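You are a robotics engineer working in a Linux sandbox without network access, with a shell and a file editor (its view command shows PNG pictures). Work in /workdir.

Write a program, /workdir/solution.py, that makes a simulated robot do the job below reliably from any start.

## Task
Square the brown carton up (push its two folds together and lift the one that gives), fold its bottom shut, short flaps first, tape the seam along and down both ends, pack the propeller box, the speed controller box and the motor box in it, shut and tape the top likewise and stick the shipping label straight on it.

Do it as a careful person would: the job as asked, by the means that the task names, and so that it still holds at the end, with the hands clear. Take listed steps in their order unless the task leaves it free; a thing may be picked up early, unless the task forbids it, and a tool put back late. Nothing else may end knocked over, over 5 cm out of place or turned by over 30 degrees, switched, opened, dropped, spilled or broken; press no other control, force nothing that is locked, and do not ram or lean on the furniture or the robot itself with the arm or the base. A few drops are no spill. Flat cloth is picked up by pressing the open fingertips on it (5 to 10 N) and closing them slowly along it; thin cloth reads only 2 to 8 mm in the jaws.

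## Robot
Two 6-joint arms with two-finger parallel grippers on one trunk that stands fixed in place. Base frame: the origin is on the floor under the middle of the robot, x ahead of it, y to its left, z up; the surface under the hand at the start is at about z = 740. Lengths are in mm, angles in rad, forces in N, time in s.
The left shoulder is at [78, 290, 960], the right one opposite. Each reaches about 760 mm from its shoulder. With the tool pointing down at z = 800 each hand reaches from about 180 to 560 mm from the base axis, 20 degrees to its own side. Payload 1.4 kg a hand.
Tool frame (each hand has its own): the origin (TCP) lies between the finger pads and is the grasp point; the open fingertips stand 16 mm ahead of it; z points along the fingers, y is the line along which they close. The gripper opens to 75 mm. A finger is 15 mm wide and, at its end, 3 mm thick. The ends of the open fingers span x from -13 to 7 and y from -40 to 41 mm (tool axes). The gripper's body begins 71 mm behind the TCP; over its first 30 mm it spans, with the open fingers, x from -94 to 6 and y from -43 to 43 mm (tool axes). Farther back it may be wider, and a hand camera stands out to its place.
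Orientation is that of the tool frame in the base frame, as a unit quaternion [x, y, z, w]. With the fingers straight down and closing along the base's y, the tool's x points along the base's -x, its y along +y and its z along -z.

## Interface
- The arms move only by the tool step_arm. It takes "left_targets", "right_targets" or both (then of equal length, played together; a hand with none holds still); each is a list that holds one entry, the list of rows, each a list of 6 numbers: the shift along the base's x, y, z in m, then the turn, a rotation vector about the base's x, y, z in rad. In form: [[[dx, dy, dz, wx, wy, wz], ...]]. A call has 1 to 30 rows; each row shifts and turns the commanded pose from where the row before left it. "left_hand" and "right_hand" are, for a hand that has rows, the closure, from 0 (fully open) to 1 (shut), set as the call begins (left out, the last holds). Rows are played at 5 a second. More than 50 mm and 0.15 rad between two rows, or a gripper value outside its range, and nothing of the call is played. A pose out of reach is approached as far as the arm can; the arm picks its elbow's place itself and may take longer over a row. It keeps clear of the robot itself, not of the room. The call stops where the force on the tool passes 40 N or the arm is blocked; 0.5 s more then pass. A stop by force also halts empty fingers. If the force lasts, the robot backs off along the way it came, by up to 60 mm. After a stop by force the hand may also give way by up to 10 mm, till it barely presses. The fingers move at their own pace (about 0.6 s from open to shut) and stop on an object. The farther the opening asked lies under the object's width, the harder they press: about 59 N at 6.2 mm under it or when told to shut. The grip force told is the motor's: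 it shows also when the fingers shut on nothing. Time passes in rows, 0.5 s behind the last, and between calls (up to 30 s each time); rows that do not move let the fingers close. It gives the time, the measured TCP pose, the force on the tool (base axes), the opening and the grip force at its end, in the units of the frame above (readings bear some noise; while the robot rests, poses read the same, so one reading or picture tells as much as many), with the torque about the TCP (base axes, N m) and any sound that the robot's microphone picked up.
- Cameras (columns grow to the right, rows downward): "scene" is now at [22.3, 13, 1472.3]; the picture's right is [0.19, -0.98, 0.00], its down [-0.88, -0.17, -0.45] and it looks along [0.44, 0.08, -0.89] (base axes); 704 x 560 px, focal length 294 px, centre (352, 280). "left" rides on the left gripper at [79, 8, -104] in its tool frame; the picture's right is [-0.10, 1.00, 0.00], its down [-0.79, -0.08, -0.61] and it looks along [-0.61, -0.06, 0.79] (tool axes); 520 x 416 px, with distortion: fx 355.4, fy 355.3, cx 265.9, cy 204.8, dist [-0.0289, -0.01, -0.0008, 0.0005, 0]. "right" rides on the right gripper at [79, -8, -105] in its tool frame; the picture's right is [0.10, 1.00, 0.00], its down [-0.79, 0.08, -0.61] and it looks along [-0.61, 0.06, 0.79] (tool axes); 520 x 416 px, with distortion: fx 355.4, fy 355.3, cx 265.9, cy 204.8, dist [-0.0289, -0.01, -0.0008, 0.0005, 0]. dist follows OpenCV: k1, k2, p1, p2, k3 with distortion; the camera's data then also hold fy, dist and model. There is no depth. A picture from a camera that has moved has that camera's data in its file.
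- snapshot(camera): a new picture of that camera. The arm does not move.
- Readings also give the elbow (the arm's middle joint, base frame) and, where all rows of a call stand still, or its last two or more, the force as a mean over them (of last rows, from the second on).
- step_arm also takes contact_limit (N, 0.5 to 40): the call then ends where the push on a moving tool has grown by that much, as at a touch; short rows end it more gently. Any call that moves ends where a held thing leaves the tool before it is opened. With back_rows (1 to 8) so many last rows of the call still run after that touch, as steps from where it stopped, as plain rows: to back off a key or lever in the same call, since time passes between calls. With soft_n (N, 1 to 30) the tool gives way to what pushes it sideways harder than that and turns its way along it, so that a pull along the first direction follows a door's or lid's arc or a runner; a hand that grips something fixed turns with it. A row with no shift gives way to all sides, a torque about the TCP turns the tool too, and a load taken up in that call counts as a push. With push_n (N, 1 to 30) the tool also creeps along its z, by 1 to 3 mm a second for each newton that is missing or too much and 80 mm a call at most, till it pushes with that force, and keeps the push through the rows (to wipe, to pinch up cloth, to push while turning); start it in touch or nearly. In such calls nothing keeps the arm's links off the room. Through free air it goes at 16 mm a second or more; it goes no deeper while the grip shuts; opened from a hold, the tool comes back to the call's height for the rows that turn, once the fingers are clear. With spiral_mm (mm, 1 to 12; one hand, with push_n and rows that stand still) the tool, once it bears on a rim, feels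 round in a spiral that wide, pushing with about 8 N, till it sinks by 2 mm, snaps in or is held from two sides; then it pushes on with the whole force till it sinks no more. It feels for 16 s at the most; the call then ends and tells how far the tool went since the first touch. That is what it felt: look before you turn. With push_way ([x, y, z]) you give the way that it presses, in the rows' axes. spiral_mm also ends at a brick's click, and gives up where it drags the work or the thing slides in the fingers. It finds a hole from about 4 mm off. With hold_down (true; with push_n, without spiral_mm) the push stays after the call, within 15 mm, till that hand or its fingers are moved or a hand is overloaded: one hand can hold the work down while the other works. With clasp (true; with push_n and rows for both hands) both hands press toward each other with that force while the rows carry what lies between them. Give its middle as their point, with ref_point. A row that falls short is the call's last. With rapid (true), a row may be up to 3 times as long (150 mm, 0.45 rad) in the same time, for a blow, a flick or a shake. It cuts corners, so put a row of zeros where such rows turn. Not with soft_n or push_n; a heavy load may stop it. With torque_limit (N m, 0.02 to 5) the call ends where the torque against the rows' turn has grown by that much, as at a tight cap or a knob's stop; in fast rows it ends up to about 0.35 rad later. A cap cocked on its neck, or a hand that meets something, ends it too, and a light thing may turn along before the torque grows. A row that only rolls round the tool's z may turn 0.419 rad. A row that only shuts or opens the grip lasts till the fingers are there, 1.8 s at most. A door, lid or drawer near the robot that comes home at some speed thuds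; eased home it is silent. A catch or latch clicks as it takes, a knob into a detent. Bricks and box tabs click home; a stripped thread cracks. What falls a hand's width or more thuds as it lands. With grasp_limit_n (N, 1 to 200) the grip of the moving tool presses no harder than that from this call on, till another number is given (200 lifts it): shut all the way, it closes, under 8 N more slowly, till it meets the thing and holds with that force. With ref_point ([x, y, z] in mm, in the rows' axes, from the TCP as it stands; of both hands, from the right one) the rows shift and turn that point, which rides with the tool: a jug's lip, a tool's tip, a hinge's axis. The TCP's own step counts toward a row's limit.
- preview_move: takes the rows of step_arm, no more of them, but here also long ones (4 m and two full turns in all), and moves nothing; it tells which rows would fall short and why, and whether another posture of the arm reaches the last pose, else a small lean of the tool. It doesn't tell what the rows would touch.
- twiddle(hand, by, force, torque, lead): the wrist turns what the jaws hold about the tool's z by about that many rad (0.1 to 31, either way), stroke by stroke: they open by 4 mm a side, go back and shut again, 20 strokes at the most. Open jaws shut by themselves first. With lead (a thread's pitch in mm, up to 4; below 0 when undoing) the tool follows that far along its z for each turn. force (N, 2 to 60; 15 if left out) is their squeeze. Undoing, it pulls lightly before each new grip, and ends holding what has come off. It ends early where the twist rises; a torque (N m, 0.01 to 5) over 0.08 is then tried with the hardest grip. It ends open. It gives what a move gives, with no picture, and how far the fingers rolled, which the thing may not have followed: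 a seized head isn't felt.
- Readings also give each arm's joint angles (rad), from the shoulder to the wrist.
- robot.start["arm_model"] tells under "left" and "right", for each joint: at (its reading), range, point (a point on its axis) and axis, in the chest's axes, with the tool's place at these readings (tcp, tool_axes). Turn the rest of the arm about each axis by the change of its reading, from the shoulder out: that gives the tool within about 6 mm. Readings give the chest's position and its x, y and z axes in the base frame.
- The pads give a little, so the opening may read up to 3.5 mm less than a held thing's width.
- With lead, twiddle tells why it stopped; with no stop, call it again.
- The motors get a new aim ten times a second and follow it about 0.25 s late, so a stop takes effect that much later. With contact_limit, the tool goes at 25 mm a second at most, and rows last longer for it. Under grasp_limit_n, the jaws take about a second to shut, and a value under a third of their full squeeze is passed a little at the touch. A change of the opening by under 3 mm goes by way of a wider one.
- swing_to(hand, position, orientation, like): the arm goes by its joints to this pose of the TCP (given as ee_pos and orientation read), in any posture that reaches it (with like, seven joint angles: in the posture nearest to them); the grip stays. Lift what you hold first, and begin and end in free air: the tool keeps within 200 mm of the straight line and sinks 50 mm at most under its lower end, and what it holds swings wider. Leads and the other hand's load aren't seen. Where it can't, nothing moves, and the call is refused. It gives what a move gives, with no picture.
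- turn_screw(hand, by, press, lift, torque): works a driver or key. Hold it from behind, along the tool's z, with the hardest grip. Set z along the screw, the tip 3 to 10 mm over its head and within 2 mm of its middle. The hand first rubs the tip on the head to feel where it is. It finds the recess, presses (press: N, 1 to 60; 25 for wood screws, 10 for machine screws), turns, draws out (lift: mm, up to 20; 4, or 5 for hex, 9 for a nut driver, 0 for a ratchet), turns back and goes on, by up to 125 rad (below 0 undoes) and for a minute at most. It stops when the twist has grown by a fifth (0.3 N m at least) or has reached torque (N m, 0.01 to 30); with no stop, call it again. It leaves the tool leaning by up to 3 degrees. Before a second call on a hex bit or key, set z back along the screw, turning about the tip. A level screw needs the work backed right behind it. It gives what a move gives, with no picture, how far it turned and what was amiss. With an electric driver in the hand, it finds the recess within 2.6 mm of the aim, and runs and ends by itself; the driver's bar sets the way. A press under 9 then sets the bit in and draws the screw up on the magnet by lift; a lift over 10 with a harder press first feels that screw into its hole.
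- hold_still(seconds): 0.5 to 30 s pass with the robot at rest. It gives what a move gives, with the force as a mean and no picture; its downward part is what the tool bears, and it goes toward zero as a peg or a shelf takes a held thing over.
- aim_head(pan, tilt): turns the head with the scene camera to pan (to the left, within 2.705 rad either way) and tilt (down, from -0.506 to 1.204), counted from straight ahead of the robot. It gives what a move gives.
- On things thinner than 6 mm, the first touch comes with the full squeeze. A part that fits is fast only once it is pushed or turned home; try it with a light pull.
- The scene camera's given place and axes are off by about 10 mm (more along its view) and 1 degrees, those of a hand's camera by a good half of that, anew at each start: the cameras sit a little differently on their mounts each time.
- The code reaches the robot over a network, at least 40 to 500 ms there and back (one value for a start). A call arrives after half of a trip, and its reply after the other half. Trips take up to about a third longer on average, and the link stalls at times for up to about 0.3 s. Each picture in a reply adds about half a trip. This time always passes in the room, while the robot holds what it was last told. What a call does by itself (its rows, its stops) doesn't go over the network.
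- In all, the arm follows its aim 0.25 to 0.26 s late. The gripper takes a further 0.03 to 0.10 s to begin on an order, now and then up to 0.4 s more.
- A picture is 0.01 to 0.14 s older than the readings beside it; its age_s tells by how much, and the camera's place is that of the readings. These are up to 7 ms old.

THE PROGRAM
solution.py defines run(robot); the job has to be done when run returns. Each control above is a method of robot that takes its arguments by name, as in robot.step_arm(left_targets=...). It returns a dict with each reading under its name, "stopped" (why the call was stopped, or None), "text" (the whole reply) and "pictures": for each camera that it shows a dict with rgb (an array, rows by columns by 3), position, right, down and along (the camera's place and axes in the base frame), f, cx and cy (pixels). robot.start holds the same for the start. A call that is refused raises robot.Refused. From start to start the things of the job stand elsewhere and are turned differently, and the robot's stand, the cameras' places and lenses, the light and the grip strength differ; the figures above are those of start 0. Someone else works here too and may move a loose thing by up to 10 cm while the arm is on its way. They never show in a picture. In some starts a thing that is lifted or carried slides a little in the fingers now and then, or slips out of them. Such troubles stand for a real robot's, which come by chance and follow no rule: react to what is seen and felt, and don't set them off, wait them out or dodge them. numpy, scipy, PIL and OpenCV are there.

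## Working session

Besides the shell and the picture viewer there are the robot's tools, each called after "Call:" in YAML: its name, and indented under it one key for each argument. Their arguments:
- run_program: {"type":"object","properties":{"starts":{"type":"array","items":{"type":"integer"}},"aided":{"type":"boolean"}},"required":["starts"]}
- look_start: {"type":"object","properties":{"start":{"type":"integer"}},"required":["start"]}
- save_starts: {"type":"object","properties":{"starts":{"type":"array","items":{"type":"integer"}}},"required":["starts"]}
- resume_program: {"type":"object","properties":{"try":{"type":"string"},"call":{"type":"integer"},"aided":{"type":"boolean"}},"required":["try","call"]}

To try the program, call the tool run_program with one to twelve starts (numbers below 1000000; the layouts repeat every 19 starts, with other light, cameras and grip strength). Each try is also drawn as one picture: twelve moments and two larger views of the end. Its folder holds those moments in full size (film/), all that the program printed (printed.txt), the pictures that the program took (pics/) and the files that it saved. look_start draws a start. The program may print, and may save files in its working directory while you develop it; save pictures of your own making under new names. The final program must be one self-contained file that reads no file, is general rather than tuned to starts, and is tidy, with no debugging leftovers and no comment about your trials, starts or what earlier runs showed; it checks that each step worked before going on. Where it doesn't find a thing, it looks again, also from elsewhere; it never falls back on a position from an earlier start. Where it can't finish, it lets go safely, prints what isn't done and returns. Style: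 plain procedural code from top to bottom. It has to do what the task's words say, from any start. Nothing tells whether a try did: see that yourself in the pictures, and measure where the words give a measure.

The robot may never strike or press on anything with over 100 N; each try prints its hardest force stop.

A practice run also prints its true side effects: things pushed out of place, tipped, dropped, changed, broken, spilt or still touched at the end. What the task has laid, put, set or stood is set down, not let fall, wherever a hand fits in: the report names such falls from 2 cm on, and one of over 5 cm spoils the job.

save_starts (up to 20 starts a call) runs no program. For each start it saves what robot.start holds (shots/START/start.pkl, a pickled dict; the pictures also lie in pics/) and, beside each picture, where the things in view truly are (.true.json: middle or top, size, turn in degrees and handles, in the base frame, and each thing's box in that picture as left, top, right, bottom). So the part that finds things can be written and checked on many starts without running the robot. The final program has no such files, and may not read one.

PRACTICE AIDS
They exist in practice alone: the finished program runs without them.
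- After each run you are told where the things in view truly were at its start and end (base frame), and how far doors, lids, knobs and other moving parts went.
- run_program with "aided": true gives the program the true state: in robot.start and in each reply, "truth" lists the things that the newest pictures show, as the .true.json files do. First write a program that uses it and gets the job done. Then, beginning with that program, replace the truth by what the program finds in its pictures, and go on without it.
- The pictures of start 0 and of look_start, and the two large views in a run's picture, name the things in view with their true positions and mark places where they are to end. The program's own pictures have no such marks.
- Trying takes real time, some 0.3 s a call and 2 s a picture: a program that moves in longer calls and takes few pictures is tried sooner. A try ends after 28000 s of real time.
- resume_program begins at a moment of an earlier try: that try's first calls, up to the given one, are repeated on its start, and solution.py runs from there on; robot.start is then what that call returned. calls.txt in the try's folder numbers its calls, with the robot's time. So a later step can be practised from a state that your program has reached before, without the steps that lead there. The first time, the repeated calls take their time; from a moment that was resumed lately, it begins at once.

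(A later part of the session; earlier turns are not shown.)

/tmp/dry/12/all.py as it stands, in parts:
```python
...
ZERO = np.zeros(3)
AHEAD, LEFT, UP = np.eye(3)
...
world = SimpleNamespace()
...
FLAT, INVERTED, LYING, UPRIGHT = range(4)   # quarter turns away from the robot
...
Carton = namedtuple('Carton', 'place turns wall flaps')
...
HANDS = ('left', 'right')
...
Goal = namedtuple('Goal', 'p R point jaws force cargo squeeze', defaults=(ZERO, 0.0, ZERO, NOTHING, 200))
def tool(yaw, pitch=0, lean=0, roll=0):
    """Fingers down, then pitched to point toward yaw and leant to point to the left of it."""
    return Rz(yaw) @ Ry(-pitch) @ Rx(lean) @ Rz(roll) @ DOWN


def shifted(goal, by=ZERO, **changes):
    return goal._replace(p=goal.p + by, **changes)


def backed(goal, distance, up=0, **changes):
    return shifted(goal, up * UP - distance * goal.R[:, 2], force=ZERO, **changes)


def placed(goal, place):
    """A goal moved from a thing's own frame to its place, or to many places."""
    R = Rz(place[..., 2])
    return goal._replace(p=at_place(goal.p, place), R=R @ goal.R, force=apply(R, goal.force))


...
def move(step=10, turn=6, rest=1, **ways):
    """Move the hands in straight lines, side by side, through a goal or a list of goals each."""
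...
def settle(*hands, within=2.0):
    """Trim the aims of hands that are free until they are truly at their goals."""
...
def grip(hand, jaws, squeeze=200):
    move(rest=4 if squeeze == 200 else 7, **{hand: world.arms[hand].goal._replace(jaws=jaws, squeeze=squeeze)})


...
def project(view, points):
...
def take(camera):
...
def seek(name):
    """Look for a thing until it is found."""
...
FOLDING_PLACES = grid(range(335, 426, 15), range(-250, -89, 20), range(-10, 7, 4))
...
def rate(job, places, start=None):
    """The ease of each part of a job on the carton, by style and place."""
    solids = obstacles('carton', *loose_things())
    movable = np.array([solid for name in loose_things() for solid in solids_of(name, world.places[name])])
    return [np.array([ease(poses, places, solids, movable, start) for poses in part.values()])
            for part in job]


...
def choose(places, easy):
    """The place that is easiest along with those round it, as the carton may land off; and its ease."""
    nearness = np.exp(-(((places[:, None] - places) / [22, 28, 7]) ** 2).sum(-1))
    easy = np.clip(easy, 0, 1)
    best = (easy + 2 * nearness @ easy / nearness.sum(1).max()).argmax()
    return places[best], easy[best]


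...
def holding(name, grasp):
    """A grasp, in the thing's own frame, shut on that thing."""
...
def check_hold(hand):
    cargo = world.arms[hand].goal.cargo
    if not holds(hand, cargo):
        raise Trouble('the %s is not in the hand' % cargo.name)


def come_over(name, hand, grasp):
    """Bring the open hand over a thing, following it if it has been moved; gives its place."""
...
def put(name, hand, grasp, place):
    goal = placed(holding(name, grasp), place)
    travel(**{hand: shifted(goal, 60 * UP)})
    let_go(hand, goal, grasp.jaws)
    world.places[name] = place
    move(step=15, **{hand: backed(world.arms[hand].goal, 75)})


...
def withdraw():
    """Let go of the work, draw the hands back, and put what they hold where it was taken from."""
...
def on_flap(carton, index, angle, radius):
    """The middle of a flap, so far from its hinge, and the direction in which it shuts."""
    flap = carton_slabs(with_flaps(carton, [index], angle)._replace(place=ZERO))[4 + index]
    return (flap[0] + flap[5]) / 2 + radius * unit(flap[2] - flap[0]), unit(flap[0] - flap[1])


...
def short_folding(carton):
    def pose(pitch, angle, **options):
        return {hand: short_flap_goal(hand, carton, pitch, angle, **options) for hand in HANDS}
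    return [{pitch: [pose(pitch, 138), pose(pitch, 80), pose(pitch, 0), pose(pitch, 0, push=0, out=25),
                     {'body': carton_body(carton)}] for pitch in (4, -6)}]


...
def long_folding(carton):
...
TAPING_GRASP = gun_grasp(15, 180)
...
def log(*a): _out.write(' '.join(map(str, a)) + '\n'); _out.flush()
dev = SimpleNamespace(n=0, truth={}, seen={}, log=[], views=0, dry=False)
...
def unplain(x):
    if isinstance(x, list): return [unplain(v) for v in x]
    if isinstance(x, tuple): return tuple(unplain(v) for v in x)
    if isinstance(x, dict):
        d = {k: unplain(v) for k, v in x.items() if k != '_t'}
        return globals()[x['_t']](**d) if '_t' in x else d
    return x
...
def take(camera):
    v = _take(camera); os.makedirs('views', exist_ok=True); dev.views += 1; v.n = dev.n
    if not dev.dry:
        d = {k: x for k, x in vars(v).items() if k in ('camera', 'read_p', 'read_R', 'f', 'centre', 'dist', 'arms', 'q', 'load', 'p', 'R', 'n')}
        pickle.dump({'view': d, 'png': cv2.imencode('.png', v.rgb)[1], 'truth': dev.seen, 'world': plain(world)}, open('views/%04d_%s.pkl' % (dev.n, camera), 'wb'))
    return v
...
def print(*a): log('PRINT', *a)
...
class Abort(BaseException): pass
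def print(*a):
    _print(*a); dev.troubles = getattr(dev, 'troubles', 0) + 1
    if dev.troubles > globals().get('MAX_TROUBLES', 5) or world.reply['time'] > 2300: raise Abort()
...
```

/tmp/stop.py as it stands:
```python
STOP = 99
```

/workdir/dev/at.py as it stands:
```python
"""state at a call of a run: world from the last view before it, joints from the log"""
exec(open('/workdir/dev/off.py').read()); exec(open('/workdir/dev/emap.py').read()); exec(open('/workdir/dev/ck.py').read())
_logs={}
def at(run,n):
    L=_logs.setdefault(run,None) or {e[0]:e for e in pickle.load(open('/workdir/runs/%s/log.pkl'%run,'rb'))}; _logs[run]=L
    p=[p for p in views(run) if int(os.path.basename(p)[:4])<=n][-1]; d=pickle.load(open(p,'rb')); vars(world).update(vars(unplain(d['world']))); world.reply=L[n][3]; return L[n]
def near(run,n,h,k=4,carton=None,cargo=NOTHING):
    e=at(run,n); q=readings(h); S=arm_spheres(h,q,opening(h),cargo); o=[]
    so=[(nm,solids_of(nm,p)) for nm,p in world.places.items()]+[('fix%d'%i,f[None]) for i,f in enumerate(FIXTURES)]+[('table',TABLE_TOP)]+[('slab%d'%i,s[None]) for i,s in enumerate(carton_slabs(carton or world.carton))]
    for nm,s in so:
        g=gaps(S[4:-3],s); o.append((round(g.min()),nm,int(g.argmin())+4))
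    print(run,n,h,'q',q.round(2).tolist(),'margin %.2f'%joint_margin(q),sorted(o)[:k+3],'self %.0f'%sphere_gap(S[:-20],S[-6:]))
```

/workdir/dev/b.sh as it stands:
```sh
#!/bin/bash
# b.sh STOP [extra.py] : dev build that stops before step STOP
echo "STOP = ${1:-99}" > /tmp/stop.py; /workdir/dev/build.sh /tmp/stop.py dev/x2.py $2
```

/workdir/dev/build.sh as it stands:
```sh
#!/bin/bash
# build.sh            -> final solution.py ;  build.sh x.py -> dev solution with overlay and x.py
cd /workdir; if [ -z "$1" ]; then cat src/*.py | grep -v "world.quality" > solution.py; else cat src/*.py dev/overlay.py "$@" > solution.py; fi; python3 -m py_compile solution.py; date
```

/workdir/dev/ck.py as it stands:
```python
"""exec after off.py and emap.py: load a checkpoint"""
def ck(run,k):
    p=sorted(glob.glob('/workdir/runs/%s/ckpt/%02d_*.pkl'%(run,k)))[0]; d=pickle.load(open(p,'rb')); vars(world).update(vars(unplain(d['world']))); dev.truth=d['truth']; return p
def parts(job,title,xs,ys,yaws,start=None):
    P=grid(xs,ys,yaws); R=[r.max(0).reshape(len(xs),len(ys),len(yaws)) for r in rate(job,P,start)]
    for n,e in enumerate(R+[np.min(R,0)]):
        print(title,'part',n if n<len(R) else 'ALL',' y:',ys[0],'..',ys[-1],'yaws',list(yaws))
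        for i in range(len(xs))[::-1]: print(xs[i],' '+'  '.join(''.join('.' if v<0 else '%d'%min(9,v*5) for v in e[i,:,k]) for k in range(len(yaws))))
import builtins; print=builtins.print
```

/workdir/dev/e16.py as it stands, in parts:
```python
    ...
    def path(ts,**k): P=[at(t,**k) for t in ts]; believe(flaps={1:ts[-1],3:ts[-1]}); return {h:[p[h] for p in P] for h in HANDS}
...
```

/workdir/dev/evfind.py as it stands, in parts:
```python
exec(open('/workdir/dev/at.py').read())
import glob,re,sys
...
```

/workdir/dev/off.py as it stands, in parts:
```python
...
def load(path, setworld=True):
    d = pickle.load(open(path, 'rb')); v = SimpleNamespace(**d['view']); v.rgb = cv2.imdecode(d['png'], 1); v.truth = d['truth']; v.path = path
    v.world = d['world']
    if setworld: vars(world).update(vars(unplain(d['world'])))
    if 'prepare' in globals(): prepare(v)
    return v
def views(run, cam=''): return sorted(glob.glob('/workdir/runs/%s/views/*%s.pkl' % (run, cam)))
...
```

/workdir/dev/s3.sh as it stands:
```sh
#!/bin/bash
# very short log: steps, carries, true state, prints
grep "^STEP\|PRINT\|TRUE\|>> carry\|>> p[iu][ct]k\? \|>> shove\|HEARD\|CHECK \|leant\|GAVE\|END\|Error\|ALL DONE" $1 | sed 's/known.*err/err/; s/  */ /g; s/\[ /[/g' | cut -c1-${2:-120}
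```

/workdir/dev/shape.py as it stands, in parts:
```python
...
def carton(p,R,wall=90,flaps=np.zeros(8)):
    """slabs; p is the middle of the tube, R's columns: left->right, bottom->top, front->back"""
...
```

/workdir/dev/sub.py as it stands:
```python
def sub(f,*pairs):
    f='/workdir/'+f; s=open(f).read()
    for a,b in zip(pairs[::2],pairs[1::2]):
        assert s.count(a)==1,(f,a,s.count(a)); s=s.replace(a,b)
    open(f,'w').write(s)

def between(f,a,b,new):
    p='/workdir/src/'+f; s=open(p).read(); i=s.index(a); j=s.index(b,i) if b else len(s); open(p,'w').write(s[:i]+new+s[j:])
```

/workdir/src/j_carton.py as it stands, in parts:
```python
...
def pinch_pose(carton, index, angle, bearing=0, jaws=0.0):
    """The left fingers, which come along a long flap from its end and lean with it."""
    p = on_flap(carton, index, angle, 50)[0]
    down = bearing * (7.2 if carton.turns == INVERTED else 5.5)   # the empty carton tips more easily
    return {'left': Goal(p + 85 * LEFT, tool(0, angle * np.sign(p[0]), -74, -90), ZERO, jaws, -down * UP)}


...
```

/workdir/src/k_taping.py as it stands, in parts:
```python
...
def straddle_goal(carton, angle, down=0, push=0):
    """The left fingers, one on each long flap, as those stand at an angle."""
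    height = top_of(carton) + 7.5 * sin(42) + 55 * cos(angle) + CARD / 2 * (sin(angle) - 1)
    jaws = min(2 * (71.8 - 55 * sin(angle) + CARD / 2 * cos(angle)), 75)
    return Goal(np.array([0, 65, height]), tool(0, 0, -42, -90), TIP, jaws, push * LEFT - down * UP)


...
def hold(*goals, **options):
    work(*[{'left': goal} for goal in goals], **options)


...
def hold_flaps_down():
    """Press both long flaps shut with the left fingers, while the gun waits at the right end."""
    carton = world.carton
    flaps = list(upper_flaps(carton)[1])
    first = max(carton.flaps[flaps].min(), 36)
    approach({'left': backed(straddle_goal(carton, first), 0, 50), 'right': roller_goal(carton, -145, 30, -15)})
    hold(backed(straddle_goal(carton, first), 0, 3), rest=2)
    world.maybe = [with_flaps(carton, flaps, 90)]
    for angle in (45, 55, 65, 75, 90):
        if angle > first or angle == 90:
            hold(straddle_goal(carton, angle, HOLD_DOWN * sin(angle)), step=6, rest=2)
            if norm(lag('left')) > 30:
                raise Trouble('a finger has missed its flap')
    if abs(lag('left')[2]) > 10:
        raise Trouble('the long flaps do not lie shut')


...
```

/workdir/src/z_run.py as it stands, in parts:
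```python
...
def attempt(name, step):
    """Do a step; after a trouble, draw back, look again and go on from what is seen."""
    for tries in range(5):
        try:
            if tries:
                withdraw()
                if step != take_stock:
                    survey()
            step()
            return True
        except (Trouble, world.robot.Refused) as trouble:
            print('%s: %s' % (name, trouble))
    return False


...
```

```bash
cd /workdir; cat > /tmp/a.py <<'E'
import glob,re,pickle,numpy as np
for d in sorted(glob.glob('/workdir/runs/05[37]*')):
    T=open(d+'/out.txt').read().split('\n'); L={e[0]:e for e in pickle.load(open(d+'/log.pkl','rb'))}
    for i,l in enumerate(T):
        if 'bend_long_fl l' in l and re.search(r'w[0-4]$',l):
            n=int(l.split()[0]); o=[]
            for k in range(n+2,n+8):
                if k in L and 'left_joint angles' in L[k][3]:
                    q=np.array(L[k][3]['left_joint angles'])[[0,1,3,4,5,6]]; e=(L[k][4]['left'][1]-q)*57.3
                    o.append('%.1f/%.1f/%.0f'%(e[5],e[1],L[k][3]['left_ft_force'][2]))
            seen=[x for x in T[:i] if 'TRUE' in x][-1]
            print(d[-11:],n,l.split('[')[1][:16],' '.join(o),seen[12:70])
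E
python3 /tmp/a.py
```

```text
053_start42 182 280. -22. 957.]  1.5/0.4/6 2.1/0.4/6 2.2/0.0/6 2.0/0.2/7 2.4/0.2/7 1.8/-0.2/8  T1 [ 343.5 -116.1   -1.3] wall 87 flaps [-2 83 -2 88  1  
053_start42 199 425. -28. 957.]  -0.2/0.2/8 -0.1/0.5/8 -0.1/0.7/8 0.1/0.8/11 -0.1/1.0/10 0.0/1.0/9  T1 [ 347.5 -115.7   -0.8] wall 87 flaps [41 83 -1 88  1  
053_start42 509  301. -157.  888 0.9/0.1/8 0.9/-0.1/9 1.2/-0.0/9 1.1/-0.2/9 1.2/-0.2/9 1.5/-0.0/8  T3 [ 360.  -252.9   -3.8] wall 89 flaps [90 90 90 86  0 8
053_start42 526  444. -164.  888 -0.5/-0.2/5 -0.8/-0.2/6 -0.8/-0.0/6 -0.5/-0.1/9 -0.5/-0.1/9 -0.1/-0.3/10  T3 [ 362.4 -252.2   -3.7] wall 89 flaps [90 90 90 87  0 8
053_start44 216 276. -39. 957.]  1.0/0.3/6 0.8/0.3/8 0.4/0.1/8 0.3/0.3/7 0.0/0.2/8 -0.5/-0.3/8  T1 [ 341.5 -124.2    0.9] wall 87 flaps [-1 86 -1 86  2  
053_start44 233 418. -42. 957.]  -0.6/-0.1/6 -0.7/-0.0/7 -0.4/0.1/6 -0.4/0.3/9 -0.2/0.3/8 0.2/0.1/8  T1 [ 343.  -123.1    2.3] wall 87 flaps [41 86 -1 88  1  
053_start44 558  287. -143.  888 1.8/0.3/8 1.5/-0.1/10 1.4/-0.0/9 1.1/-0.2/9 0.6/-0.3/10 0.4/-0.2/9  T3 [ 350.4 -226.5   -0.1] wall 90 flaps [90 90 90 90  0 8
053_start44 575  430. -142.  888 -0.4/0.2/7 -0.8/0.3/6 -0.8/0.5/10 -0.6/0.5/1 0.3/-0.1/3 0.3/-0.3/-4  T3 [ 353.5 -225.8    0.8] wall 90 flaps [90 90 90 87  0 8
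053_start44 604  443. -147.  883 0.3/-0.1/5 0.1/-0.0/8 -0.1/0.0/10 -0.1/-0.3/1 0.3/-0.1/4 0.5/-0.2/-5  T3 [ 381.5 -226.9   -2.1] wall 90 flaps [90 90 90 87 22 8
053_start44 621  428. -136.  881 0.1/-0.3/1 0.4/-0.1/3 0.2/-0.3/-3 0.2/-0.2/-3 0.2/-0.2/-3 0.7/-0.3/-3  T3 [ 377.9 -220.2    2.7] wall 90 flaps [90 90 90 87 28 8
053_start44 635  428. -135.  881 -0.1/-0.5/2 0.4/-0.2/-4 0.4/-0.2/-3 0.6/-0.2/-3 -0.1/-0.3/-3 -0.4/-0.3/-3  T3 [ 378. -220.    3.] wall 90 flaps [90 90 90 87 28 88 4
053_start44 648  428. -136.  881 0.3/-0.6/1  T3 [ 378.  -220.2    3.2] wall 90 flaps [90 90 90 87 28 8
053_start45 203 281. -72. 957.]  1.3/0.0/8 1.6/0.1/8 1.4/0.3/8 0.4/-0.1/8 -0.3/-0.1/8 -0.7/-0.2/8  T1 [ 348.9 -167.    -6.3] wall 87 flaps [ 0 87  0 86  2  
053_start45 220 422. -93. 957.]  -0.8/-0.3/5 -1.1/-0.3/5 -0.7/-0.3/5 -0.8/-0.0/10 -0.6/-0.0/8 -0.1/-0.1/9  T1 [ 350.5 -166.4   -6. ] wall 88 flaps [41 87  0 88  1  
053_start45 481  297. -123.  888 1.1/0.3/9 1.1/0.2/9 1.2/0.3/10 0.7/0.2/9 0.3/0.1/9 -0.3/-0.0/9  T3 [ 372.  -209.8   -2.3] wall 90 flaps [90 90 90 90  1 8
053_start45 498  438. -127.  888 -0.5/0.0/5 -0.7/-0.0/6 -1.0/0.3/8 -0.7/0.2/8 -0.6/0.2/9 -0.3/0.1/8  T3 [ 373.  -209.5   -1.5] wall 90 flaps [90 90 90 90  1 8
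053_start48 216 285. -55. 957.]  1.6/-0.2/7 1.3/-0.5/8 2.1/-0.1/8 1.2/-0.2/9 1.0/-0.4/9 0.9/-0.6/8  T1 [ 337.3 -148.2   -6.1] wall 89 flaps [ 0 85  0 85  1  
053_start48 233 428. -71. 957.]  -0.4/-0.5/7 -0.7/-0.4/6 -0.0/-0.1/6 -0.2/-0.2/10 0.2/-0.3/9 -0.1/-0.0/9  T1 [ 341.4 -148.9   -5.5] wall 89 flaps [41 85  0 87  0  
053_start54 173 264. -54. 957.]  1.6/0.1/6 1.8/0.0/7 1.9/-0.2/6 2.1/-0.3/7 2.0/-0.2/7 2.9/-0.1/7  T1 [ 346.6 -143.6   -0.1] wall 87 flaps [-1 85 -1 86  0  
053_start54 190 406. -59. 957.]  -0.5/-0.1/6 -1.0/-0.2/6 -0.9/0.0/8 -0.8/0.3/10 -0.6/0.3/10 -0.4/-0.1/9  T1 [ 348.  -142.     0.8] wall 87 flaps [41 85 -1 88 -2  
053_start54 557  326. -147.  889 1.1/-0.3/9 1.2/-0.3/8 0.4/-0.6/8 0.5/-0.6/9 0.5/-0.6/9 0.4/-0.5/10  T3 [ 392.3 -246.3   -9.7] wall 92 flaps [90 90 90 90  1 8
053_start54 585  465. -175.  889 -1.0/-0.7/5 -1.0/-0.6/4 -0.7/-0.6/5 -0.9/-0.4/8 -7.1/1.5/18 -15.4/4.2/31  T3 [ 395.6 -246.5   -8. ] wall 92 flaps [90 90 90 90  1 8
053_start54 615  434. -169.  883 -0.1/-0.5/5 -0.1/-0.4/6 -0.4/-0.3/8 -4.7/0.9/15 -1.3/-0.2/10 -0.5/-0.3/8  T3 [ 387.2 -245.4   -6.6] wall 92 flaps [90 90 90 90 26 8
057_start44 183 273. -37. 957.]  0.9/0.2/6 1.2/0.3/6 0.5/-0.0/7 0.9/0.2/7 0.6/0.1/8 -0.1/-0.1/8  T1 [ 340.1 -121.4    2.2] wall 87 flaps [-2 86 -1 86  1  
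057_start44 200 414. -38. 957.]  -1.1/0.0/7 -1.2/0.1/8 -0.8/0.1/6 -0.8/0.3/9 -0.6/0.1/10 -0.3/0.0/8  T1 [ 340.  -120.7    3.2] wall 88 flaps [41 86 -1 88  1  
057_start44 523  283. -142.  888 1.0/-0.3/7 0.8/-0.4/6 0.5/-0.3/8 0.3/-0.7/8 0.1/-0.6/8 0.3/-0.4/7  T3 [ 347.6 -225.5    0.3] wall 90 flaps [90 90 90 87  1 8
057_start44 540  425. -142.  888 -1.1/-0.3/6 -0.9/-0.2/5 -1.1/0.1/10 -0.6/-0.0/9 -0.7/0.2/9 -0.2/-0.1/7  T3 [ 350.  -225.     0.7] wall 90 flaps [90 90 90 87  1 8
057_start47 179 267. -25. 957.]  0.8/-0.1/8 1.1/-0.1/7 0.5/-0.2/8 0.7/-0.3/8 1.0/-0.2/8 -0.4/-0.6/8  T1 [ 338.  -116.     1.1] wall 87 flaps [-2 86 -2 89  1  
057_start47 196 414. -25. 957.]  -0.7/-0.3/6 -0.6/-0.4/7 -0.3/-0.3/6 -0.5/-0.1/9 -0.1/-0.1/8 0.1/-0.5/9  T1 [ 342.5 -115.6    1.9] wall 87 flaps [41 86 -1 89  1  
057_start47 449  283. -141.  889 0.8/-0.0/7 1.3/0.2/7 1.2/0.1/7 0.9/-0.1/8 0.7/-0.2/7 0.6/-0.2/8  T3 [ 346.  -234.4   -3.3] wall 89 flaps [90 90 90 90  0 8
057_start47 466  426. -144.  889 -0.9/-0.2/3 -0.9/-0.1/4 -1.3/0.2/7 -0.8/0.2/8 -0.5/0.1/8 -0.4/0.1/8  T3 [ 348.1 -234.    -2.7] wall 89 flaps [90 90 90 90  0 8
057_start51 183 284. -56. 957.]  1.1/0.1/7 0.8/-0.4/8 0.8/-0.2/9 0.5/-0.1/8 0.1/-0.3/8 -0.2/-0.4/9  T1 [ 346.5 -144.5   -3.4] wall 88 flaps [ 0 86  0 87  2  
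057_start51 200 424. -70. 957.]  -0.8/-0.5/7 -0.5/-0.4/5 -0.3/-0.5/6 -0.2/-0.3/10 -0.1/-0.5/9 0.3/-0.8/9  T1 [ 349.4 -144.    -2.3] wall 87 flaps [41 86  0 88  1  
057_start51 480  278. -162.  889 0.9/-0.6/6 1.0/-0.6/6 0.9/-0.7/6 0.7/-0.7/7 0.7/-0.5/7 0.7/-0.5/8  T3 [ 348.3 -242.9    1.9] wall 90 flaps [90 90 90 86  0 8
057_start51 497  420. -159.  889 -1.3/-0.8/4 -1.3/-0.5/4 -1.4/-0.4/9 -0.9/-0.4/9 -0.5/-0.4/10 -0.5/-0.3/8  T3 [ 350.1 -242.3    2.2] wall 90 flaps [90 90 90 90  0 8
057_start56 205 289. -41. 957.]  0.6/0.2/7 1.0/0.6/6 1.0/0.3/7 0.7/0.1/8 1.5/0.1/7 1.9/0.2/8  T1 [ 354.3 -134.6   -3.5] wall 88 flaps [ 0 84  0 88  1  
057_start56 222 432. -53. 957.]  -0.5/0.1/6 -0.6/0.3/8 -0.5/0.2/6 -0.6/0.3/9 -0.2/0.2/8 -0.2/0.1/8  T1 [ 354.5 -135.    -2.9] wall 88 flaps [41 84  0 88  2  
057_start56 500  303. -137.  890 0.8/0.3/8 1.6/0.4/6 1.6/0.4/8 1.5/0.2/8 1.4/0.2/7 1.1/0.1/8  T3 [ 368.  -228.    -3.3] wall 89 flaps [90 90 90 85  0 8
057_start56 517  445. -139.  890 -1.0/0.3/3 -1.3/0.2/3 -1.2/0.4/6 -0.9/0.1/8 -0.7/-0.0/7 -0.5/-0.1/7  T3 [ 369.1 -227.1   -2.2] wall 89 flaps [90 90 90 85  0 8
057_start58 194 308. -30. 957.]  1.2/-0.0/6 1.5/-0.1/7 1.7/-0.1/6 1.9/-0.1/8 1.3/-0.2/8 1.9/0.0/7  T1 [ 395.  -117.2    4.3] wall 87 flaps [-2 87 -1 88  2  
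057_start58 211 453. -20. 957.]  -0.7/-0.5/7 -0.9/-0.3/8 -0.7/-0.4/7 -0.9/-0.2/10 -7.1/1.7/21 -6.8/2.7/24  T1 [ 399.3 -115.2    5.5] wall 88 flaps [41 87 -1 88  1  
057_start58 230 411. -12. 951.]  -0.0/-0.1/8 -0.1/-0.2/8 -0.4/0.1/8 -3.8/0.7/16 -0.6/-0.1/9 -0.8/-0.2/8  T1 [ 405.3 -113.1   20.1] wall 88 flaps [ 41  87  26  87 
057_start58 266 448. -86. 950.]  0.9/-0.4/6 1.0/-0.4/4 0.5/-0.3/8 0.1/-0.2/8 0.0/-0.1/8 0.2/-0.2/8  T1 [ 425.8 -178.1   -1.8] wall 89 flaps [ 39  87  39  88 
057_start58 291 444. -62. 950.]  1.0/-0.5/7 0.5/-0.2/7 0.5/-0.1/8 0.2/-0.2/8 -0.1/-0.0/8 -0.2/-0.2/9  T1 [ 434.8 -160.6    8.7] wall 91 flaps [ 39  87  41  88 
057_start59 191 286. -41. 957.]  1.4/-0.1/4 1.9/-0.2/6 2.0/-0.1/7 1.2/-0.3/6 1.6/-0.0/7 0.9/-0.3/8  T1 [ 372.4 -123.2    4.2] wall 87 flaps [-2 89 -2 86  2  
057_start59 208 431. -36. 957.]  -0.7/-0.3/6 -0.7/-0.1/7 -0.6/0.0/6 -0.5/0.0/10 -0.1/-0.1/9 0.0/-0.1/10  T1 [ 376.3 -122.2    4.1] wall 87 flaps [41 88 -1 88  0  
057_start59 461  313. -120.  889 1.1/0.1/6 1.1/-0.0/6 0.9/-0.1/7 0.5/-0.1/6 0.5/-0.3/7 0.2/-0.3/8  T3 [ 390.5 -208.    -3.3] wall 89 flaps [90 90 90 86  0 8
057_start59 478  457. -124.  888 -0.5/-0.5/4 -0.7/-0.4/2 -0.8/-0.4/5 -0.8/-0.2/8 -0.7/0.0/8 -0.4/-0.0/8  T3 [ 395.2 -207.5   -2.1] wall 89 flaps [90 90 90 86  0 8
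```

```bash
cd /workdir; grep CHECKPOINT runs/057_start58/out.txt; cat > /tmp/ex.py <<'E'
def diag():
    for k in range(4):
        seek('tape gun'); name,hand,grasp='tape gun','right',TAPING_GRASP
        place = come_over(name, hand, grasp); goal = placed(grasp, place)
        move(rest=2, **{hand: goal}); settle(hand); take('right'); grip(hand, 0.0); take('right')
        held = placed(holding(name, grasp), place); world.arms[hand].taken = grasp, world.places.pop(name)
        try:
            if k%2==0:
                move(right=held); take('right')
                for h in (20,40,60): move(right=shifted(held,h*UP)); take('right'); log('GUN', dev.seen.get('red tape gun'))
            else:
                move(**{hand: [held, shifted(held, 60 * UP)]}); take('right'); log('GUN', dev.seen.get('red tape gun'))
            check_hold(hand); put(name,hand,grasp,place)
        except Trouble as t:
            log('PRINT',t); withdraw()
    raise Abort()
STEPS = list(STEPS); STEPS[6] = ('tape the bottom', diag)
E
dev/b.sh 7 /tmp/ex.py
```

```text
CHECKPOINT step 1 call 70
CHECKPOINT step 2 call 114
CHECKPOINT step 3 call 163
CHECKPOINT step 4 call 178
CHECKPOINT step 5 call 190
CHECKPOINT step 6 call 305
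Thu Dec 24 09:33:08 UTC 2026
```

Call:
resume_program:
  try: "057_start58"
  call: 305
  aided: true

```text
start 58: the program ran to its end; ended at 938 s after 93 calls; force stops 0; side effects: none; picture: runs/058_start58/film.png
truly, at the start (base frame, mm): brown carton middle [496.0, -140.0, 742.0], turned -93.0 degrees; propeller box middle [468.0, 75.0, 754.0], turned -103.0 degrees; brown carton inside top [454.0, -138.0, 813.0], turned -93.0 degrees; speed controller box middle [396.0, 284.0, 753.0], turned 81.0 degrees; motor box middle [327.0, 28.0, 761.0], turned -6.0 degrees; shipping label middle [550.0, 207.0, 815.0], turned -93.0 degrees; brown carton left bottom flap middle [418.0, -101.0, 748.0], turned to 0.0 degrees (shut 90.0, open 0.0); brown carton front bottom flap middle [412.0, -136.0, 742.0], turned to 0.0 degrees (shut 90.0, open 0.0); brown carton left wall middle [498.0, -105.0, 748.0], turned to 2.0 degrees (shut 90.0, open 0.0); brown carton back bottom flap middle [405.0, -275.0, 751.0], turned to 0.0 degrees (shut 90.0, open 0.0); brown carton back wall middle [488.0, -280.0, 751.0], turned to 178.0 degrees (shut 90.0, open 0.0); label feeder middle [583.0, 206.0, 777.0], turned -93.0 degrees; brown carton left top flap middle [578.0, -110.0, 748.0], turned to 0.0 degrees (shut 90.0, open 0.0); brown carton front top flap middle [580.0, -145.0, 742.0], turned to 0.0 degrees (shut 90.0, open 0.0); brown carton back top flap middle [572.0, -285.0, 751.0], turned to 0.0 degrees (shut 90.0, open 0.0)
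truly, at the end (base frame, mm): brown carton middle [372.0, -166.0, 856.0], turned -73.0 degrees; propeller box middle [445.0, 188.0, 754.0], turned -3.0 degrees; speed controller box middle [396.0, 284.0, 753.0], turned 81.0 degrees; motor box middle [330.0, 119.0, 761.0], turned -2.0 degrees; shipping label middle [550.0, 207.0, 815.0], turned -93.0 degrees; red tape gun middle [437.0, -693.0, 769.0], turned 16.0 degrees; label feeder middle [583.0, 206.0, 777.0], turned -93.0 degrees; brown carton left wall middle [409.0, -41.0, 858.0], turned to 90.9 degrees (shut 90.0, open 0.0); brown carton left bottom flap middle [419.0, -76.0, 903.0], turned to 87.6 degrees (shut 90.0, open 0.0)
truly, parts that move: brown carton left bottom flap turns from 90 (shut) to 0 (open) degrees: 0 at the start, 0 to 144.9 on the way, 87.6 at the end; brown carton front bottom flap turns from 90 (shut) to 0 (open) degrees: 0 at the start, -1.5 to 72.2 on the way, 38.9 at the end; brown carton left wall turns from 90 (shut) to 0 (open) degrees: 2 at the start, 2 to 135 on the way, 90.9 at the end; brown carton back bottom flap turns from 90 (shut) to 0 (open) degrees: 0 at the start, -1.5 to 71.5 on the way, 41 at the end; brown carton back wall turns from 90 (shut) to 0 (open) degrees: 178 at the start, 45 to 178 on the way, 89.1 at the end; brown carton left top flap turns from 90 (shut) to 0 (open) degrees: 0 at the start, -4.5 to 0.3 on the way, -1.3 at the end; brown carton front top flap turns from 90 (shut) to 0 (open) degrees: 0 at the start, -50.5 to 2.2 on the way, -19 at the end; brown carton back top flap turns from 90 (shut) to 0 (open) degrees: 0 at the start, -1.4 to 2.1 on the way, 0.3 at the end
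```

```bash
cd /workdir; cut -c1-170 runs/058_start58/out.txt | grep -v "park\|settle" | head -90
```

```text
RESUMED /workdir/runs/057_start58/ckpt/06_0305_779.2.pkl
STEP 6 tape the bottom cpu 1
 306    FIND scene tape gun None q 0.26 err None
 308    FIND scene tape gun [ 447.  -686.    10.9] q 0.75 err [ 0.  12.   1.9]
 309  788 come_over r [ 394. -713.  843.] e [ 1.4 -0.5 -2.1] [-0.2  0.1  0. ] F [-0.6  0.1  0.9] w48
 310    FIND right tape gun [ 447.1 -689.5   11.5] q 0.93 err [0.1 8.5 2.5]
 311  791 diag r [ 413. -709.  771.] e [-2.6  3.5 -4.8] [ 1.   0.4 -0.1] F [ 0.4 -0.2  0.2] w48
 316  798 diag r [ 413. -709.  771.] e [ 0.5 -2.1 -0.3] [-0.6 -0.1 -0.1] F [-0.4  0.5  0.5] w22
 318  800 diag r [ 413. -709.  771.] e [ 1.2 -0.4  0.6] [-0.3 -0.   0.1] F [-0.4  0.1  0.3] w22
 320  802 diag r [ 413. -709.  791.] e [15.9 -6.3 39. ] [-2.3 -5.2  0.8] F [ 0.4 -1.  -7.5] w0
GUN {'name': 'red tape gun', 'centre': [447.0, -696.0, 769.0], 'size': [307.0, 125.0, 58.0], 'yaw': 11.0, 'tilt': 0, 'foot_top_z': [740.0, 798.0], 'handles': [[359.0, -73
      !! stopped in row 1 (right hand): the held thing left the tool; the commanded pose is now the measured one
 322  804 diag r [ 413. -709.  811.] e [15.9 -6.8 19.3] [-2.3 -5.4  0.8] F [ 0.3 -1.7 -9. ] w0
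PRINT stopped in row 1 (right hand): the held thing left the tool; the commanded pose is now the measured one
 322  >> withdraw
 323  806 withdraw l [ 323.  357. 1000.] e [-0.6  1.5  0.5] [0.3 0.1 0.2] F [ 0.3 -0.5 -0.4] w34
 324  808 withdraw l [ 311.  354. 1069.] e [-1.7  2.  -0.3] [0.4 0.1 0.5] F [ 0.2 -0.8  0. ] w34
 325  810 withdraw r [ 429. -716.  830.] e [ 1.2 -0.2  3.1] [-0.3 -0.3  0.2] F [-0.  -0.1 -0.4] w26
 326  812 withdraw r [ 412. -717.  897.] e [ 1.3  1.8 -1. ] [0.1 0.1 0.5] F [-0.4 -0.3  0.4] w26
 330    FIND scene tape gun None q 0.27 err None
 332    FIND scene tape gun [ 447.2 -685.2   13. ] q 0.76 err [ 0.2 10.8  2. ]
 333  828 come_over r [ 395. -714.  843.] e [ 2.8 -3.3 -0.2] [-0.6 -0.3  0.1] F [-0.5  0.2  0.5] w48
 334    FIND right tape gun [ 447.  -688.2   13.1] q 0.94 err [-0.   7.8  2.1]
 335  832 diag r [ 414. -710.  771.] e [-1.8  2.9 -5.4] [ 1.   0.4 -0.2] F [ 0.2 -0.1  0.5] w48
 340  839 diag r [ 414. -710.  771.] e [ 1.5 -2.8  1.7] [-0.8 -0.2 -0.3] F [-0.5  0.4  0.3] w22
      !! stopped in row 8 (right hand): the held thing left the tool; the commanded pose is now the measured one
 342  842 diag r [ 414. -710.  831.] e [13.3 -7.6 29. ] [-2.6 -4.4  0. ] F [ 0.1 -1.3 -8. ] w0
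PRINT stopped in row 8 (right hand): the held thing left the tool; the commanded pose is now the measured one
 342  >> withdraw
 343  844 withdraw l [324. 354. 998.] e [-0.2  1.   0. ] [-0.  -0.   0.3] F [ 0.1 -0.6 -0.2] w44
 344  846 withdraw l [ 311.  351. 1066.] e [-0.7  0.7  0.1] [-0.  -0.3  0.6] F [ 0.  -0.6 -0.3] w44
 345  848 withdraw r [ 427. -718.  860.] e [0.6 0.7 2.4] [-0.  -0.2  0.1] F [ 0.  -0.2 -0.4] w26
 346  850 withdraw r [ 411. -718.  927.] e [ -0.    2.9 -10.4] [0.6 0.6 0.2] F [-1.4  0.7  2.2] w26
 350    FIND scene tape gun None q 0.31 err None
 352    FIND scene tape gun [ 444.2 -694.8   17.4] q 0.78 err [ 0.2 11.2  2.4]
 353  866 come_over r [ 394. -728.  843.] e [ 0.1  2.4 -4. ] [0.5 0.3 0.1] F [-0.4 -0.1  0.9] w48
 354    FIND right tape gun [ 444.6 -699.8   17.2] q 0.92 err [0.6 6.2 2.2]
 355  870 diag r [ 413. -722.  771.] e [-1.6  1.5 -4.5] [0.6 0.2 0.1] F [0.3 0.  0.3] w48
 361  878 diag r [ 413. -722.  771.] e [-1.4 -0.7 -2.7] [-0.1  0.3 -0.5] F [-0.2  0.5  0.7] w22
 363  880 diag r [ 413. -722.  771.] e [ 0.3 -3.4  4.4] [-0.5 -0.  -0.5] F [ 0.3  0.1 -0.6] w22
 365  882 diag r [ 413. -722.  791.] e [ 1.4 -4.5  8.4] [-1.  -0.3 -0.5] F [ 0.2  0.2 -1.1] w22
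GUN {'name': 'red tape gun', 'centre': [444.0, -707.0, 802.0], 'size': [307.0, 125.0, 58.0], 'yaw': 16.0, 'tilt': 1, 'foot_top_z': [771.0, 833.0], 'handles': [[359.0, -74
 367  884 diag r [ 413. -722.  811.] e [-0.4 -1.8  4.9] [-0.5 -0.  -0.5] F [ 0.   0.3 -0.6] w22
GUN {'name': 'red tape gun', 'centre': [442.0, -703.0, 816.0], 'size': [307.0, 125.0, 58.0], 'yaw': 16.0, 'tilt': 0, 'foot_top_z': [787.0, 845.0], 'handles': [[357.0, -74
 369  886 diag r [ 413. -722.  831.] e [-1.1 -1.1  5.4] [-0.5 -0.  -0.5] F [ 0.1  0.3 -0.7] w22
GUN {'name': 'red tape gun', 'centre': [442.0, -703.0, 837.0], 'size': [307.0, 125.0, 58.0], 'yaw': 16.0, 'tilt': 0, 'foot_top_z': [807.0, 866.0], 'handles': [[356.0, -74
 370  >> put tape gun right [ 444.2 -694.8   17.4]
 371  888 put r [ 413. -722.  831.] e [-1.  -1.3  6.5] [-0.5 -0.  -0.5] F [ 0.2  0.2 -0.9] w22
 372  890 let_go r [ 413. -722.  779.] e [-2.2  0.5 -3.2] [ 0.1  0.4 -0.5] F [-0.1  0.5  0.7] w22
 374  893 let_go r [ 413. -722.  771.] e [-2.4  2.1 -2.9] [0.4 0.3 0.1] F [ 0.2  0.  -0.8] w22
 375  895 let_go r [ 413. -722.  771.] e [-2.3  1.8 -2.3] [0.2 0.3 0.3] F [0.2 0.1 0.2] w22
 376  897 let_go r [ 413. -722.  771.] e [-2.6  2.4 -3.9] [0.3 0.3 0.5] F [0.2 0.  0.4] w48
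 377  899 put r [ 394. -728.  843.] e [ 0.3 -0.2  1. ] [0.1 0.1 0.3] F [ 0.4 -0.6 -0.3] w48
 379    FIND scene tape gun None q 0.34 err None
 381    FIND scene tape gun [ 439.7 -688.5   18.1] q 0.79 err [-0.3 10.5  1.1]
 382  913 come_over r [ 390. -722.  843.] e [ 0.4  3.3 -5.9] [ 0.8  0.6 -0. ] F [-0.6 -0.3  1.5] w48
 383    FIND right tape gun [ 441.  -692.2   18.6] q 0.93 err [1.  6.8 1.6]
 384  916 diag r [ 409. -716.  771.] e [-2.6  0.7 -3.2] [ 0.4  0.2 -0.2] F [0.4 0.2 0. ] w48
 389  924 diag r [ 409. -716.  771.] e [ 1.6 -2.5  1.2] [-0.5 -0.4 -0.2] F [-0.3  0.4  0. ] w22
 391  926 diag r [ 409. -716.  831.] e [ 1.8 -0.9  4.5] [-0.1 -0.1 -0.2] F [ 0.1 -0.5 -0.6] w22
GUN {'name': 'red tape gun', 'centre': [439.0, -697.0, 834.0], 'size': [307.0, 125.0, 58.0], 'yaw': 16.0, 'tilt': 0, 'foot_top_z': [803.0, 864.0], 'handles': [[354.0, -74
 392  >> put tape gun right [ 439.7 -688.5   18.1]
 393  928 put r [ 409. -716.  831.] e [ 1.1 -1.7  6.1] [-0.2 -0.2 -0.4] F [ 0.4 -0.4 -1.1] w22
 394  931 let_go r [ 409. -716.  779.] e [-0.1  0.7 -2.3] [ 0.6  0.2 -0.3] F [ 0.1 -0.2  0.2] w22
 395  932 let_go r [ 409. -716.  771.] e [-1.   1.8 -1.1] [ 0.9 -0.4 -0.5] F [ 0.4  0.1 -1.8] w22
 396  934 let_go r [ 409. -716.  771.] e [-1.   1.7 -0.7] [ 0.8 -0.5 -0.4] F [ 0.4  0.1 -0.9] w22
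 397  936 let_go r [ 409. -716.  771.] e [-1.7  3.  -4.8] [ 1.2 -0.2 -0.4] F [ 0.3  0.2 -0.2] w48
 398  938 put r [ 390. -722.  843.] e [1.3 1.1 1.7] [ 0.3 -0.6  0.1] F [ 0.1 -0.1 -0.8] w48
ABORTED
END time 938 calls 398 cpu 5
```

```bash
cd /workdir; ls runs/058_start58/views | tr '\n' ' '; cat > /tmp/a.py <<'E'
import pickle,cv2,numpy as np,glob
def im(n):
    p=glob.glob('/workdir/runs/058_start58/views/%04d_*.pkl'%n)[0]; d=pickle.load(open(p,'rb')); a=cv2.imdecode(d['png'],1)[...,::-1].copy()
    a=cv2.resize(a[0:300,130:430],(400,400)); cv2.putText(a,str(n),(5,20),0,.7,(0,0,255),2); return a
import sys
ns=[int(x) for x in sys.argv[1:]]
cv2.imwrite('/tmp/m.png',np.vstack([np.hstack([im(n) for n in ns[i:i+4]]) for i in range(0,len(ns),4)]))
E
python3 /tmp/a.py 315 317 319 321 360 362 364 366
```

```text
0306_scene.pkl 0308_scene.pkl 0310_right.pkl 0315_right.pkl 0317_right.pkl 0319_right.pkl 0321_right.pkl 0330_scene.pkl 0332_scene.pkl 0334_right.pkl 0339_right.pkl 0341_right.pkl 0350_scene.pkl 0352_scene.pkl 0354_right.pkl 0360_right.pkl 0362_right.pkl 0364_right.pkl 0366_right.pkl 0368_right.pkl 0370_right.pkl 0379_scene.pkl 0381_scene.pkl 0383_right.pkl 0388_right.pkl 0390_right.pkl 0392_right.pkl 
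```

View /tmp/m.png

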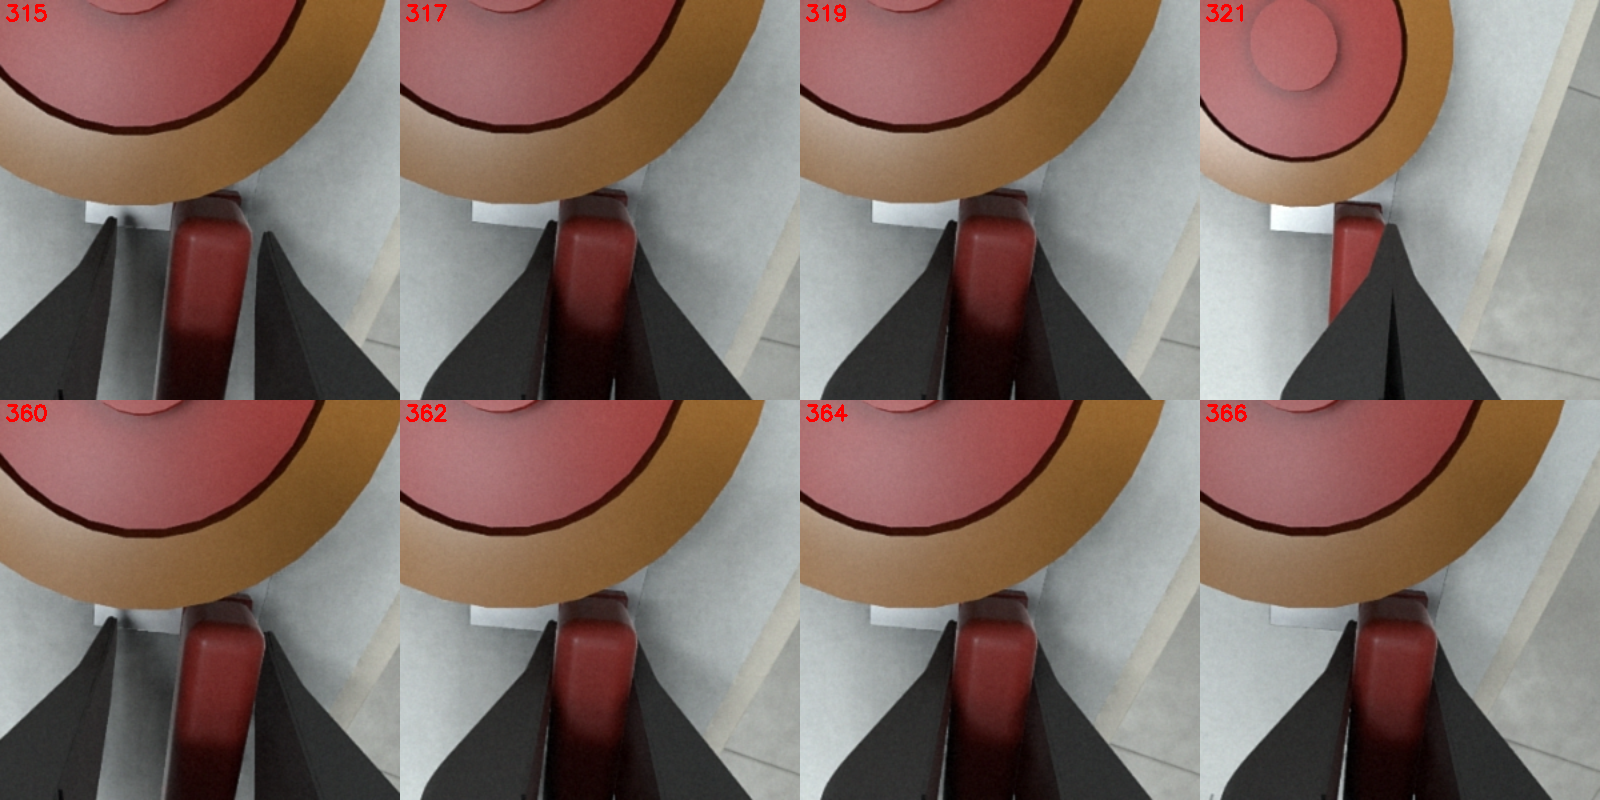

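```bash
cd /workdir; cat > /tmp/a.py <<'E'
exec(open('/workdir/dev/at.py').read())
import sys
def print(*a): sys.stdout.write(' '.join(map(str,a))+'\n')
at('057_start58',190)
for h in HANDS: world.arms[h].errors=np.zeros(24)
world.places={'label feeder':np.array([600.,250,0]),'tape gun':np.array([450.,-700,0])}
for Y,LEAN,RAD in ((85,-74,50),(93,-74,50),(91,-78,50),(93,-77,48)):
    def pinch_pose(carton, index, angle, bearing=0, jaws=0.0):
        p = on_flap(carton, index, angle, RAD)[0]
        down = bearing * (7.2 if carton.turns == INVERTED else 5.5)
        return {'left': Goal(p + Y * LEFT, tool(0, angle * np.sign(p[0]), LEAN, -90), ZERO, jaws, -down * UP)}
    for t in (INVERTED,UPRIGHT):
        c=Carton(ZERO,t,90.,np.repeat([90.*(t>1),0],4))
        e=np.min([r.max(0) for r in rate(long_folding(c),FOLDING_PLACES)],0)
        e2=np.min([r.max(0) for r in rate(long_folding(c)+short_folding(c),FOLDING_PLACES)],0)
        print(Y,LEAN,RAD,t,(e>.7).sum(),(e>.3).sum(),'both',(e2>.7).sum(),(e2>.3).sum(),len(e),choose(FOLDING_PLACES,e2))
E
python3 /tmp/a.py; dev/s3.sh runs/057_start44/out.txt 150 | grep -B6 -A3 "missed its"; grep -B9 -A1 "missed its" runs/057_start44/out.txt | cut -c1-150
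```

```text
85 -74 50 1 264 304 both 152 214 315 (array([ 365., -150.,   -2.]), np.float64(1.0))
85 -74 50 3 152 207 both 83 158 315 (array([ 395., -190.,   -2.]), np.float64(1.0))
93 -74 50 1 255 299 both 144 209 315 (array([ 365., -150.,   -2.]), np.float64(1.0))
93 -74 50 3 133 190 both 67 143 315 (array([ 395., -190.,   -2.]), np.float64(1.0))
91 -78 50 1 274 301 both 158 210 315 (array([ 365., -150.,   -2.]), np.float64(1.0))
91 -78 50 3 136 182 both 73 134 315 (array([ 395., -190.,   -6.]), np.float64(1.0))
93 -77 48 1 266 302 both 152 211 315 (array([ 365., -150.,   -2.]), np.float64(1.0))
93 -77 48 3 133 184 both 70 136 315 (array([ 395., -190.,   -6.]), np.float64(1.0))
 TRUE T1 [340. -120.7 3.2] wall 88 flaps [41 86 -1 88 1 0 1 0] err [7.5 -2.6 -0.4]
 TRUE T1 [336.4 -120.8 4. ] wall 89 flaps [40 86 40 86 1 1 2 0] err [4.6 -2.4 -0.5]
STEP 6 tape the bottom cpu 99
 215 >> carry taping
 TRUE T1 [403.9 -167.5 36.2] wall 90 flaps [40 86 40 86 0 0 0 3] err [3.1 -3.1 -0.2]
 227 >> pick tape gun right
PRINT tape the bottom: a finger has missed its flap
 245 >> put tape gun right [549. -514. 40.]
 TRUE T1 [405. -165.7 35.6] wall 90 flaps [41 86 39 86 0 0 0 3] err [3.3 -2.9 -0.2]
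 257 >> pick tape gun right
 231  641 settle r [ 530. -551.  771.] e [-1.4  2.7 -4.1] [ 0.4  0.5 -0.1] F [-0.4 -0.3  1. ] w49
 232  643 settle r [ 530. -551.  771.] e [-0.6  0.8 -0.8] [ 0.1  0.4 -0.4] F [-0.1 -0.1  0.4] w49
 233  645 pick r [ 530. -551.  771.] e [ 0.6 -3.2 -0. ] [-0.6  0.2 -0.8] F [-0.3  0.3  0.6] w22
 234  647 pick r [ 530. -551.  831.] e [ 1.5 -2.8  3.6] [-0.5  0.1 -0.7] F [ 0.2  0.  -0.2] w22
 234  >> hold_flaps_down
 236  657 approach r [ 492. -288.  939.] e [ 3.   1.3 -1.1] [ 0.1  0.4 -0.3] F [-1.  -1.2  1. ] w22
 236  657 approach l [ 369. -118. 1005.] e [-7.4 -8.7  1.1] [-0.3  0.2 -1.5] F [1.7 1.4 0.3] w74
 238  660 work l [ 369. -118.  958.] e [-10.   -4.3  -8.2] [ 0.7  1.  -1.4] F [1.2 2.  2. ] w74
 239  662 work l [ 369. -118.  952.] e [-19.6   4.  -24.4] [ 3.1  3.9 -1.9] F [ 1.4  2.1 -3.6] w69
PRINT tape the bottom: a finger has missed its flap
 239  >> withdraw
```

```bash
cd /workdir; python3 - <<'E'
exec(open('/workdir/dev/sub.py').read())
sub('src/j_carton.py', "Goal(p + 85 * LEFT, tool(0, angle * np.sign(p[0]), -74, -90)", "Goal(p + 92 * LEFT, tool(0, angle * np.sign(p[0]), -76, -90)")
sub('src/k_taping.py', """    hold(backed(straddle_goal(carton, first), 0, 3), rest=2)
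""", """    hold(backed(straddle_goal(carton, first), 0, 15), rest=2)
    settle('left', within=3)
    hold(backed(straddle_goal(carton, first), 0, 3), rest=2)
""")
sub('src/z_run.py', "    for tries in range(5):\n        try:", "    for tries in range(8):\n        try:")
E
ls runs/057_start47/film runs/057_start47/views | tail -32 | tr '\n' ' '; cat > /tmp/a.py <<'E'
exec(open('/workdir/dev/at.py').read())
import sys
ims=[]
for run in ('057_start47','057_start59','057_start51','057_start56','057_start44'):
    vs=views(run,'scene'); row=[]
    T=open('/workdir/runs/%s/out.txt'%run).read()
    import re
    ns=[int(re.search(r'CHECKPOINT step %d call (\d+)'%k,T).group(1)) for k in (7,8,12,15)]
    for n in ns:
        p=[p for p in vs if int(os.path.basename(p)[:4])<=n][-1]
        d=pickle.load(open(p,'rb')); w=unplain(d['world']); a=cv2.imdecode(d['png'],1)[...,::-1]
        v=SimpleNamespace(**d['view']); c=project(v,np.r_[w.carton.place[:2],830]).astype(int)
        row.append(cv2.resize(a[c[1]-65:c[1]+65,c[0]-65:c[0]+65].copy(),(325,325),interpolation=cv2.INTER_CUBIC))
    ims.append(np.vstack(row))
cv2.imwrite('/tmp/m.png',np.hstack(ims))
E
python3 /tmp/a.py
```

```text
0408_scene.pkl 0418_right.pkl 0420_scene.pkl 0423_scene.pkl 0432_scene.pkl 0435_scene.pkl 0445_scene.pkl 0447_scene.pkl 0462_scene.pkl 0464_scene.pkl 0479_scene.pkl 0481_scene.pkl 0483_scene.pkl 0493_scene.pkl 0494_scene.pkl 0496_right.pkl 0504_scene.pkl 0553_scene.pkl 0555_scene.pkl 0557_scene.pkl 0567_scene.pkl 0568_scene.pkl 0570_scene.pkl 0580_scene.pkl 0584_scene.pkl 0595_scene.pkl 0598_scene.pkl 0606_scene.pkl 0608_scene.pkl 0609_scene.pkl 0611_right.pkl 0625_scene.pkl 
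```

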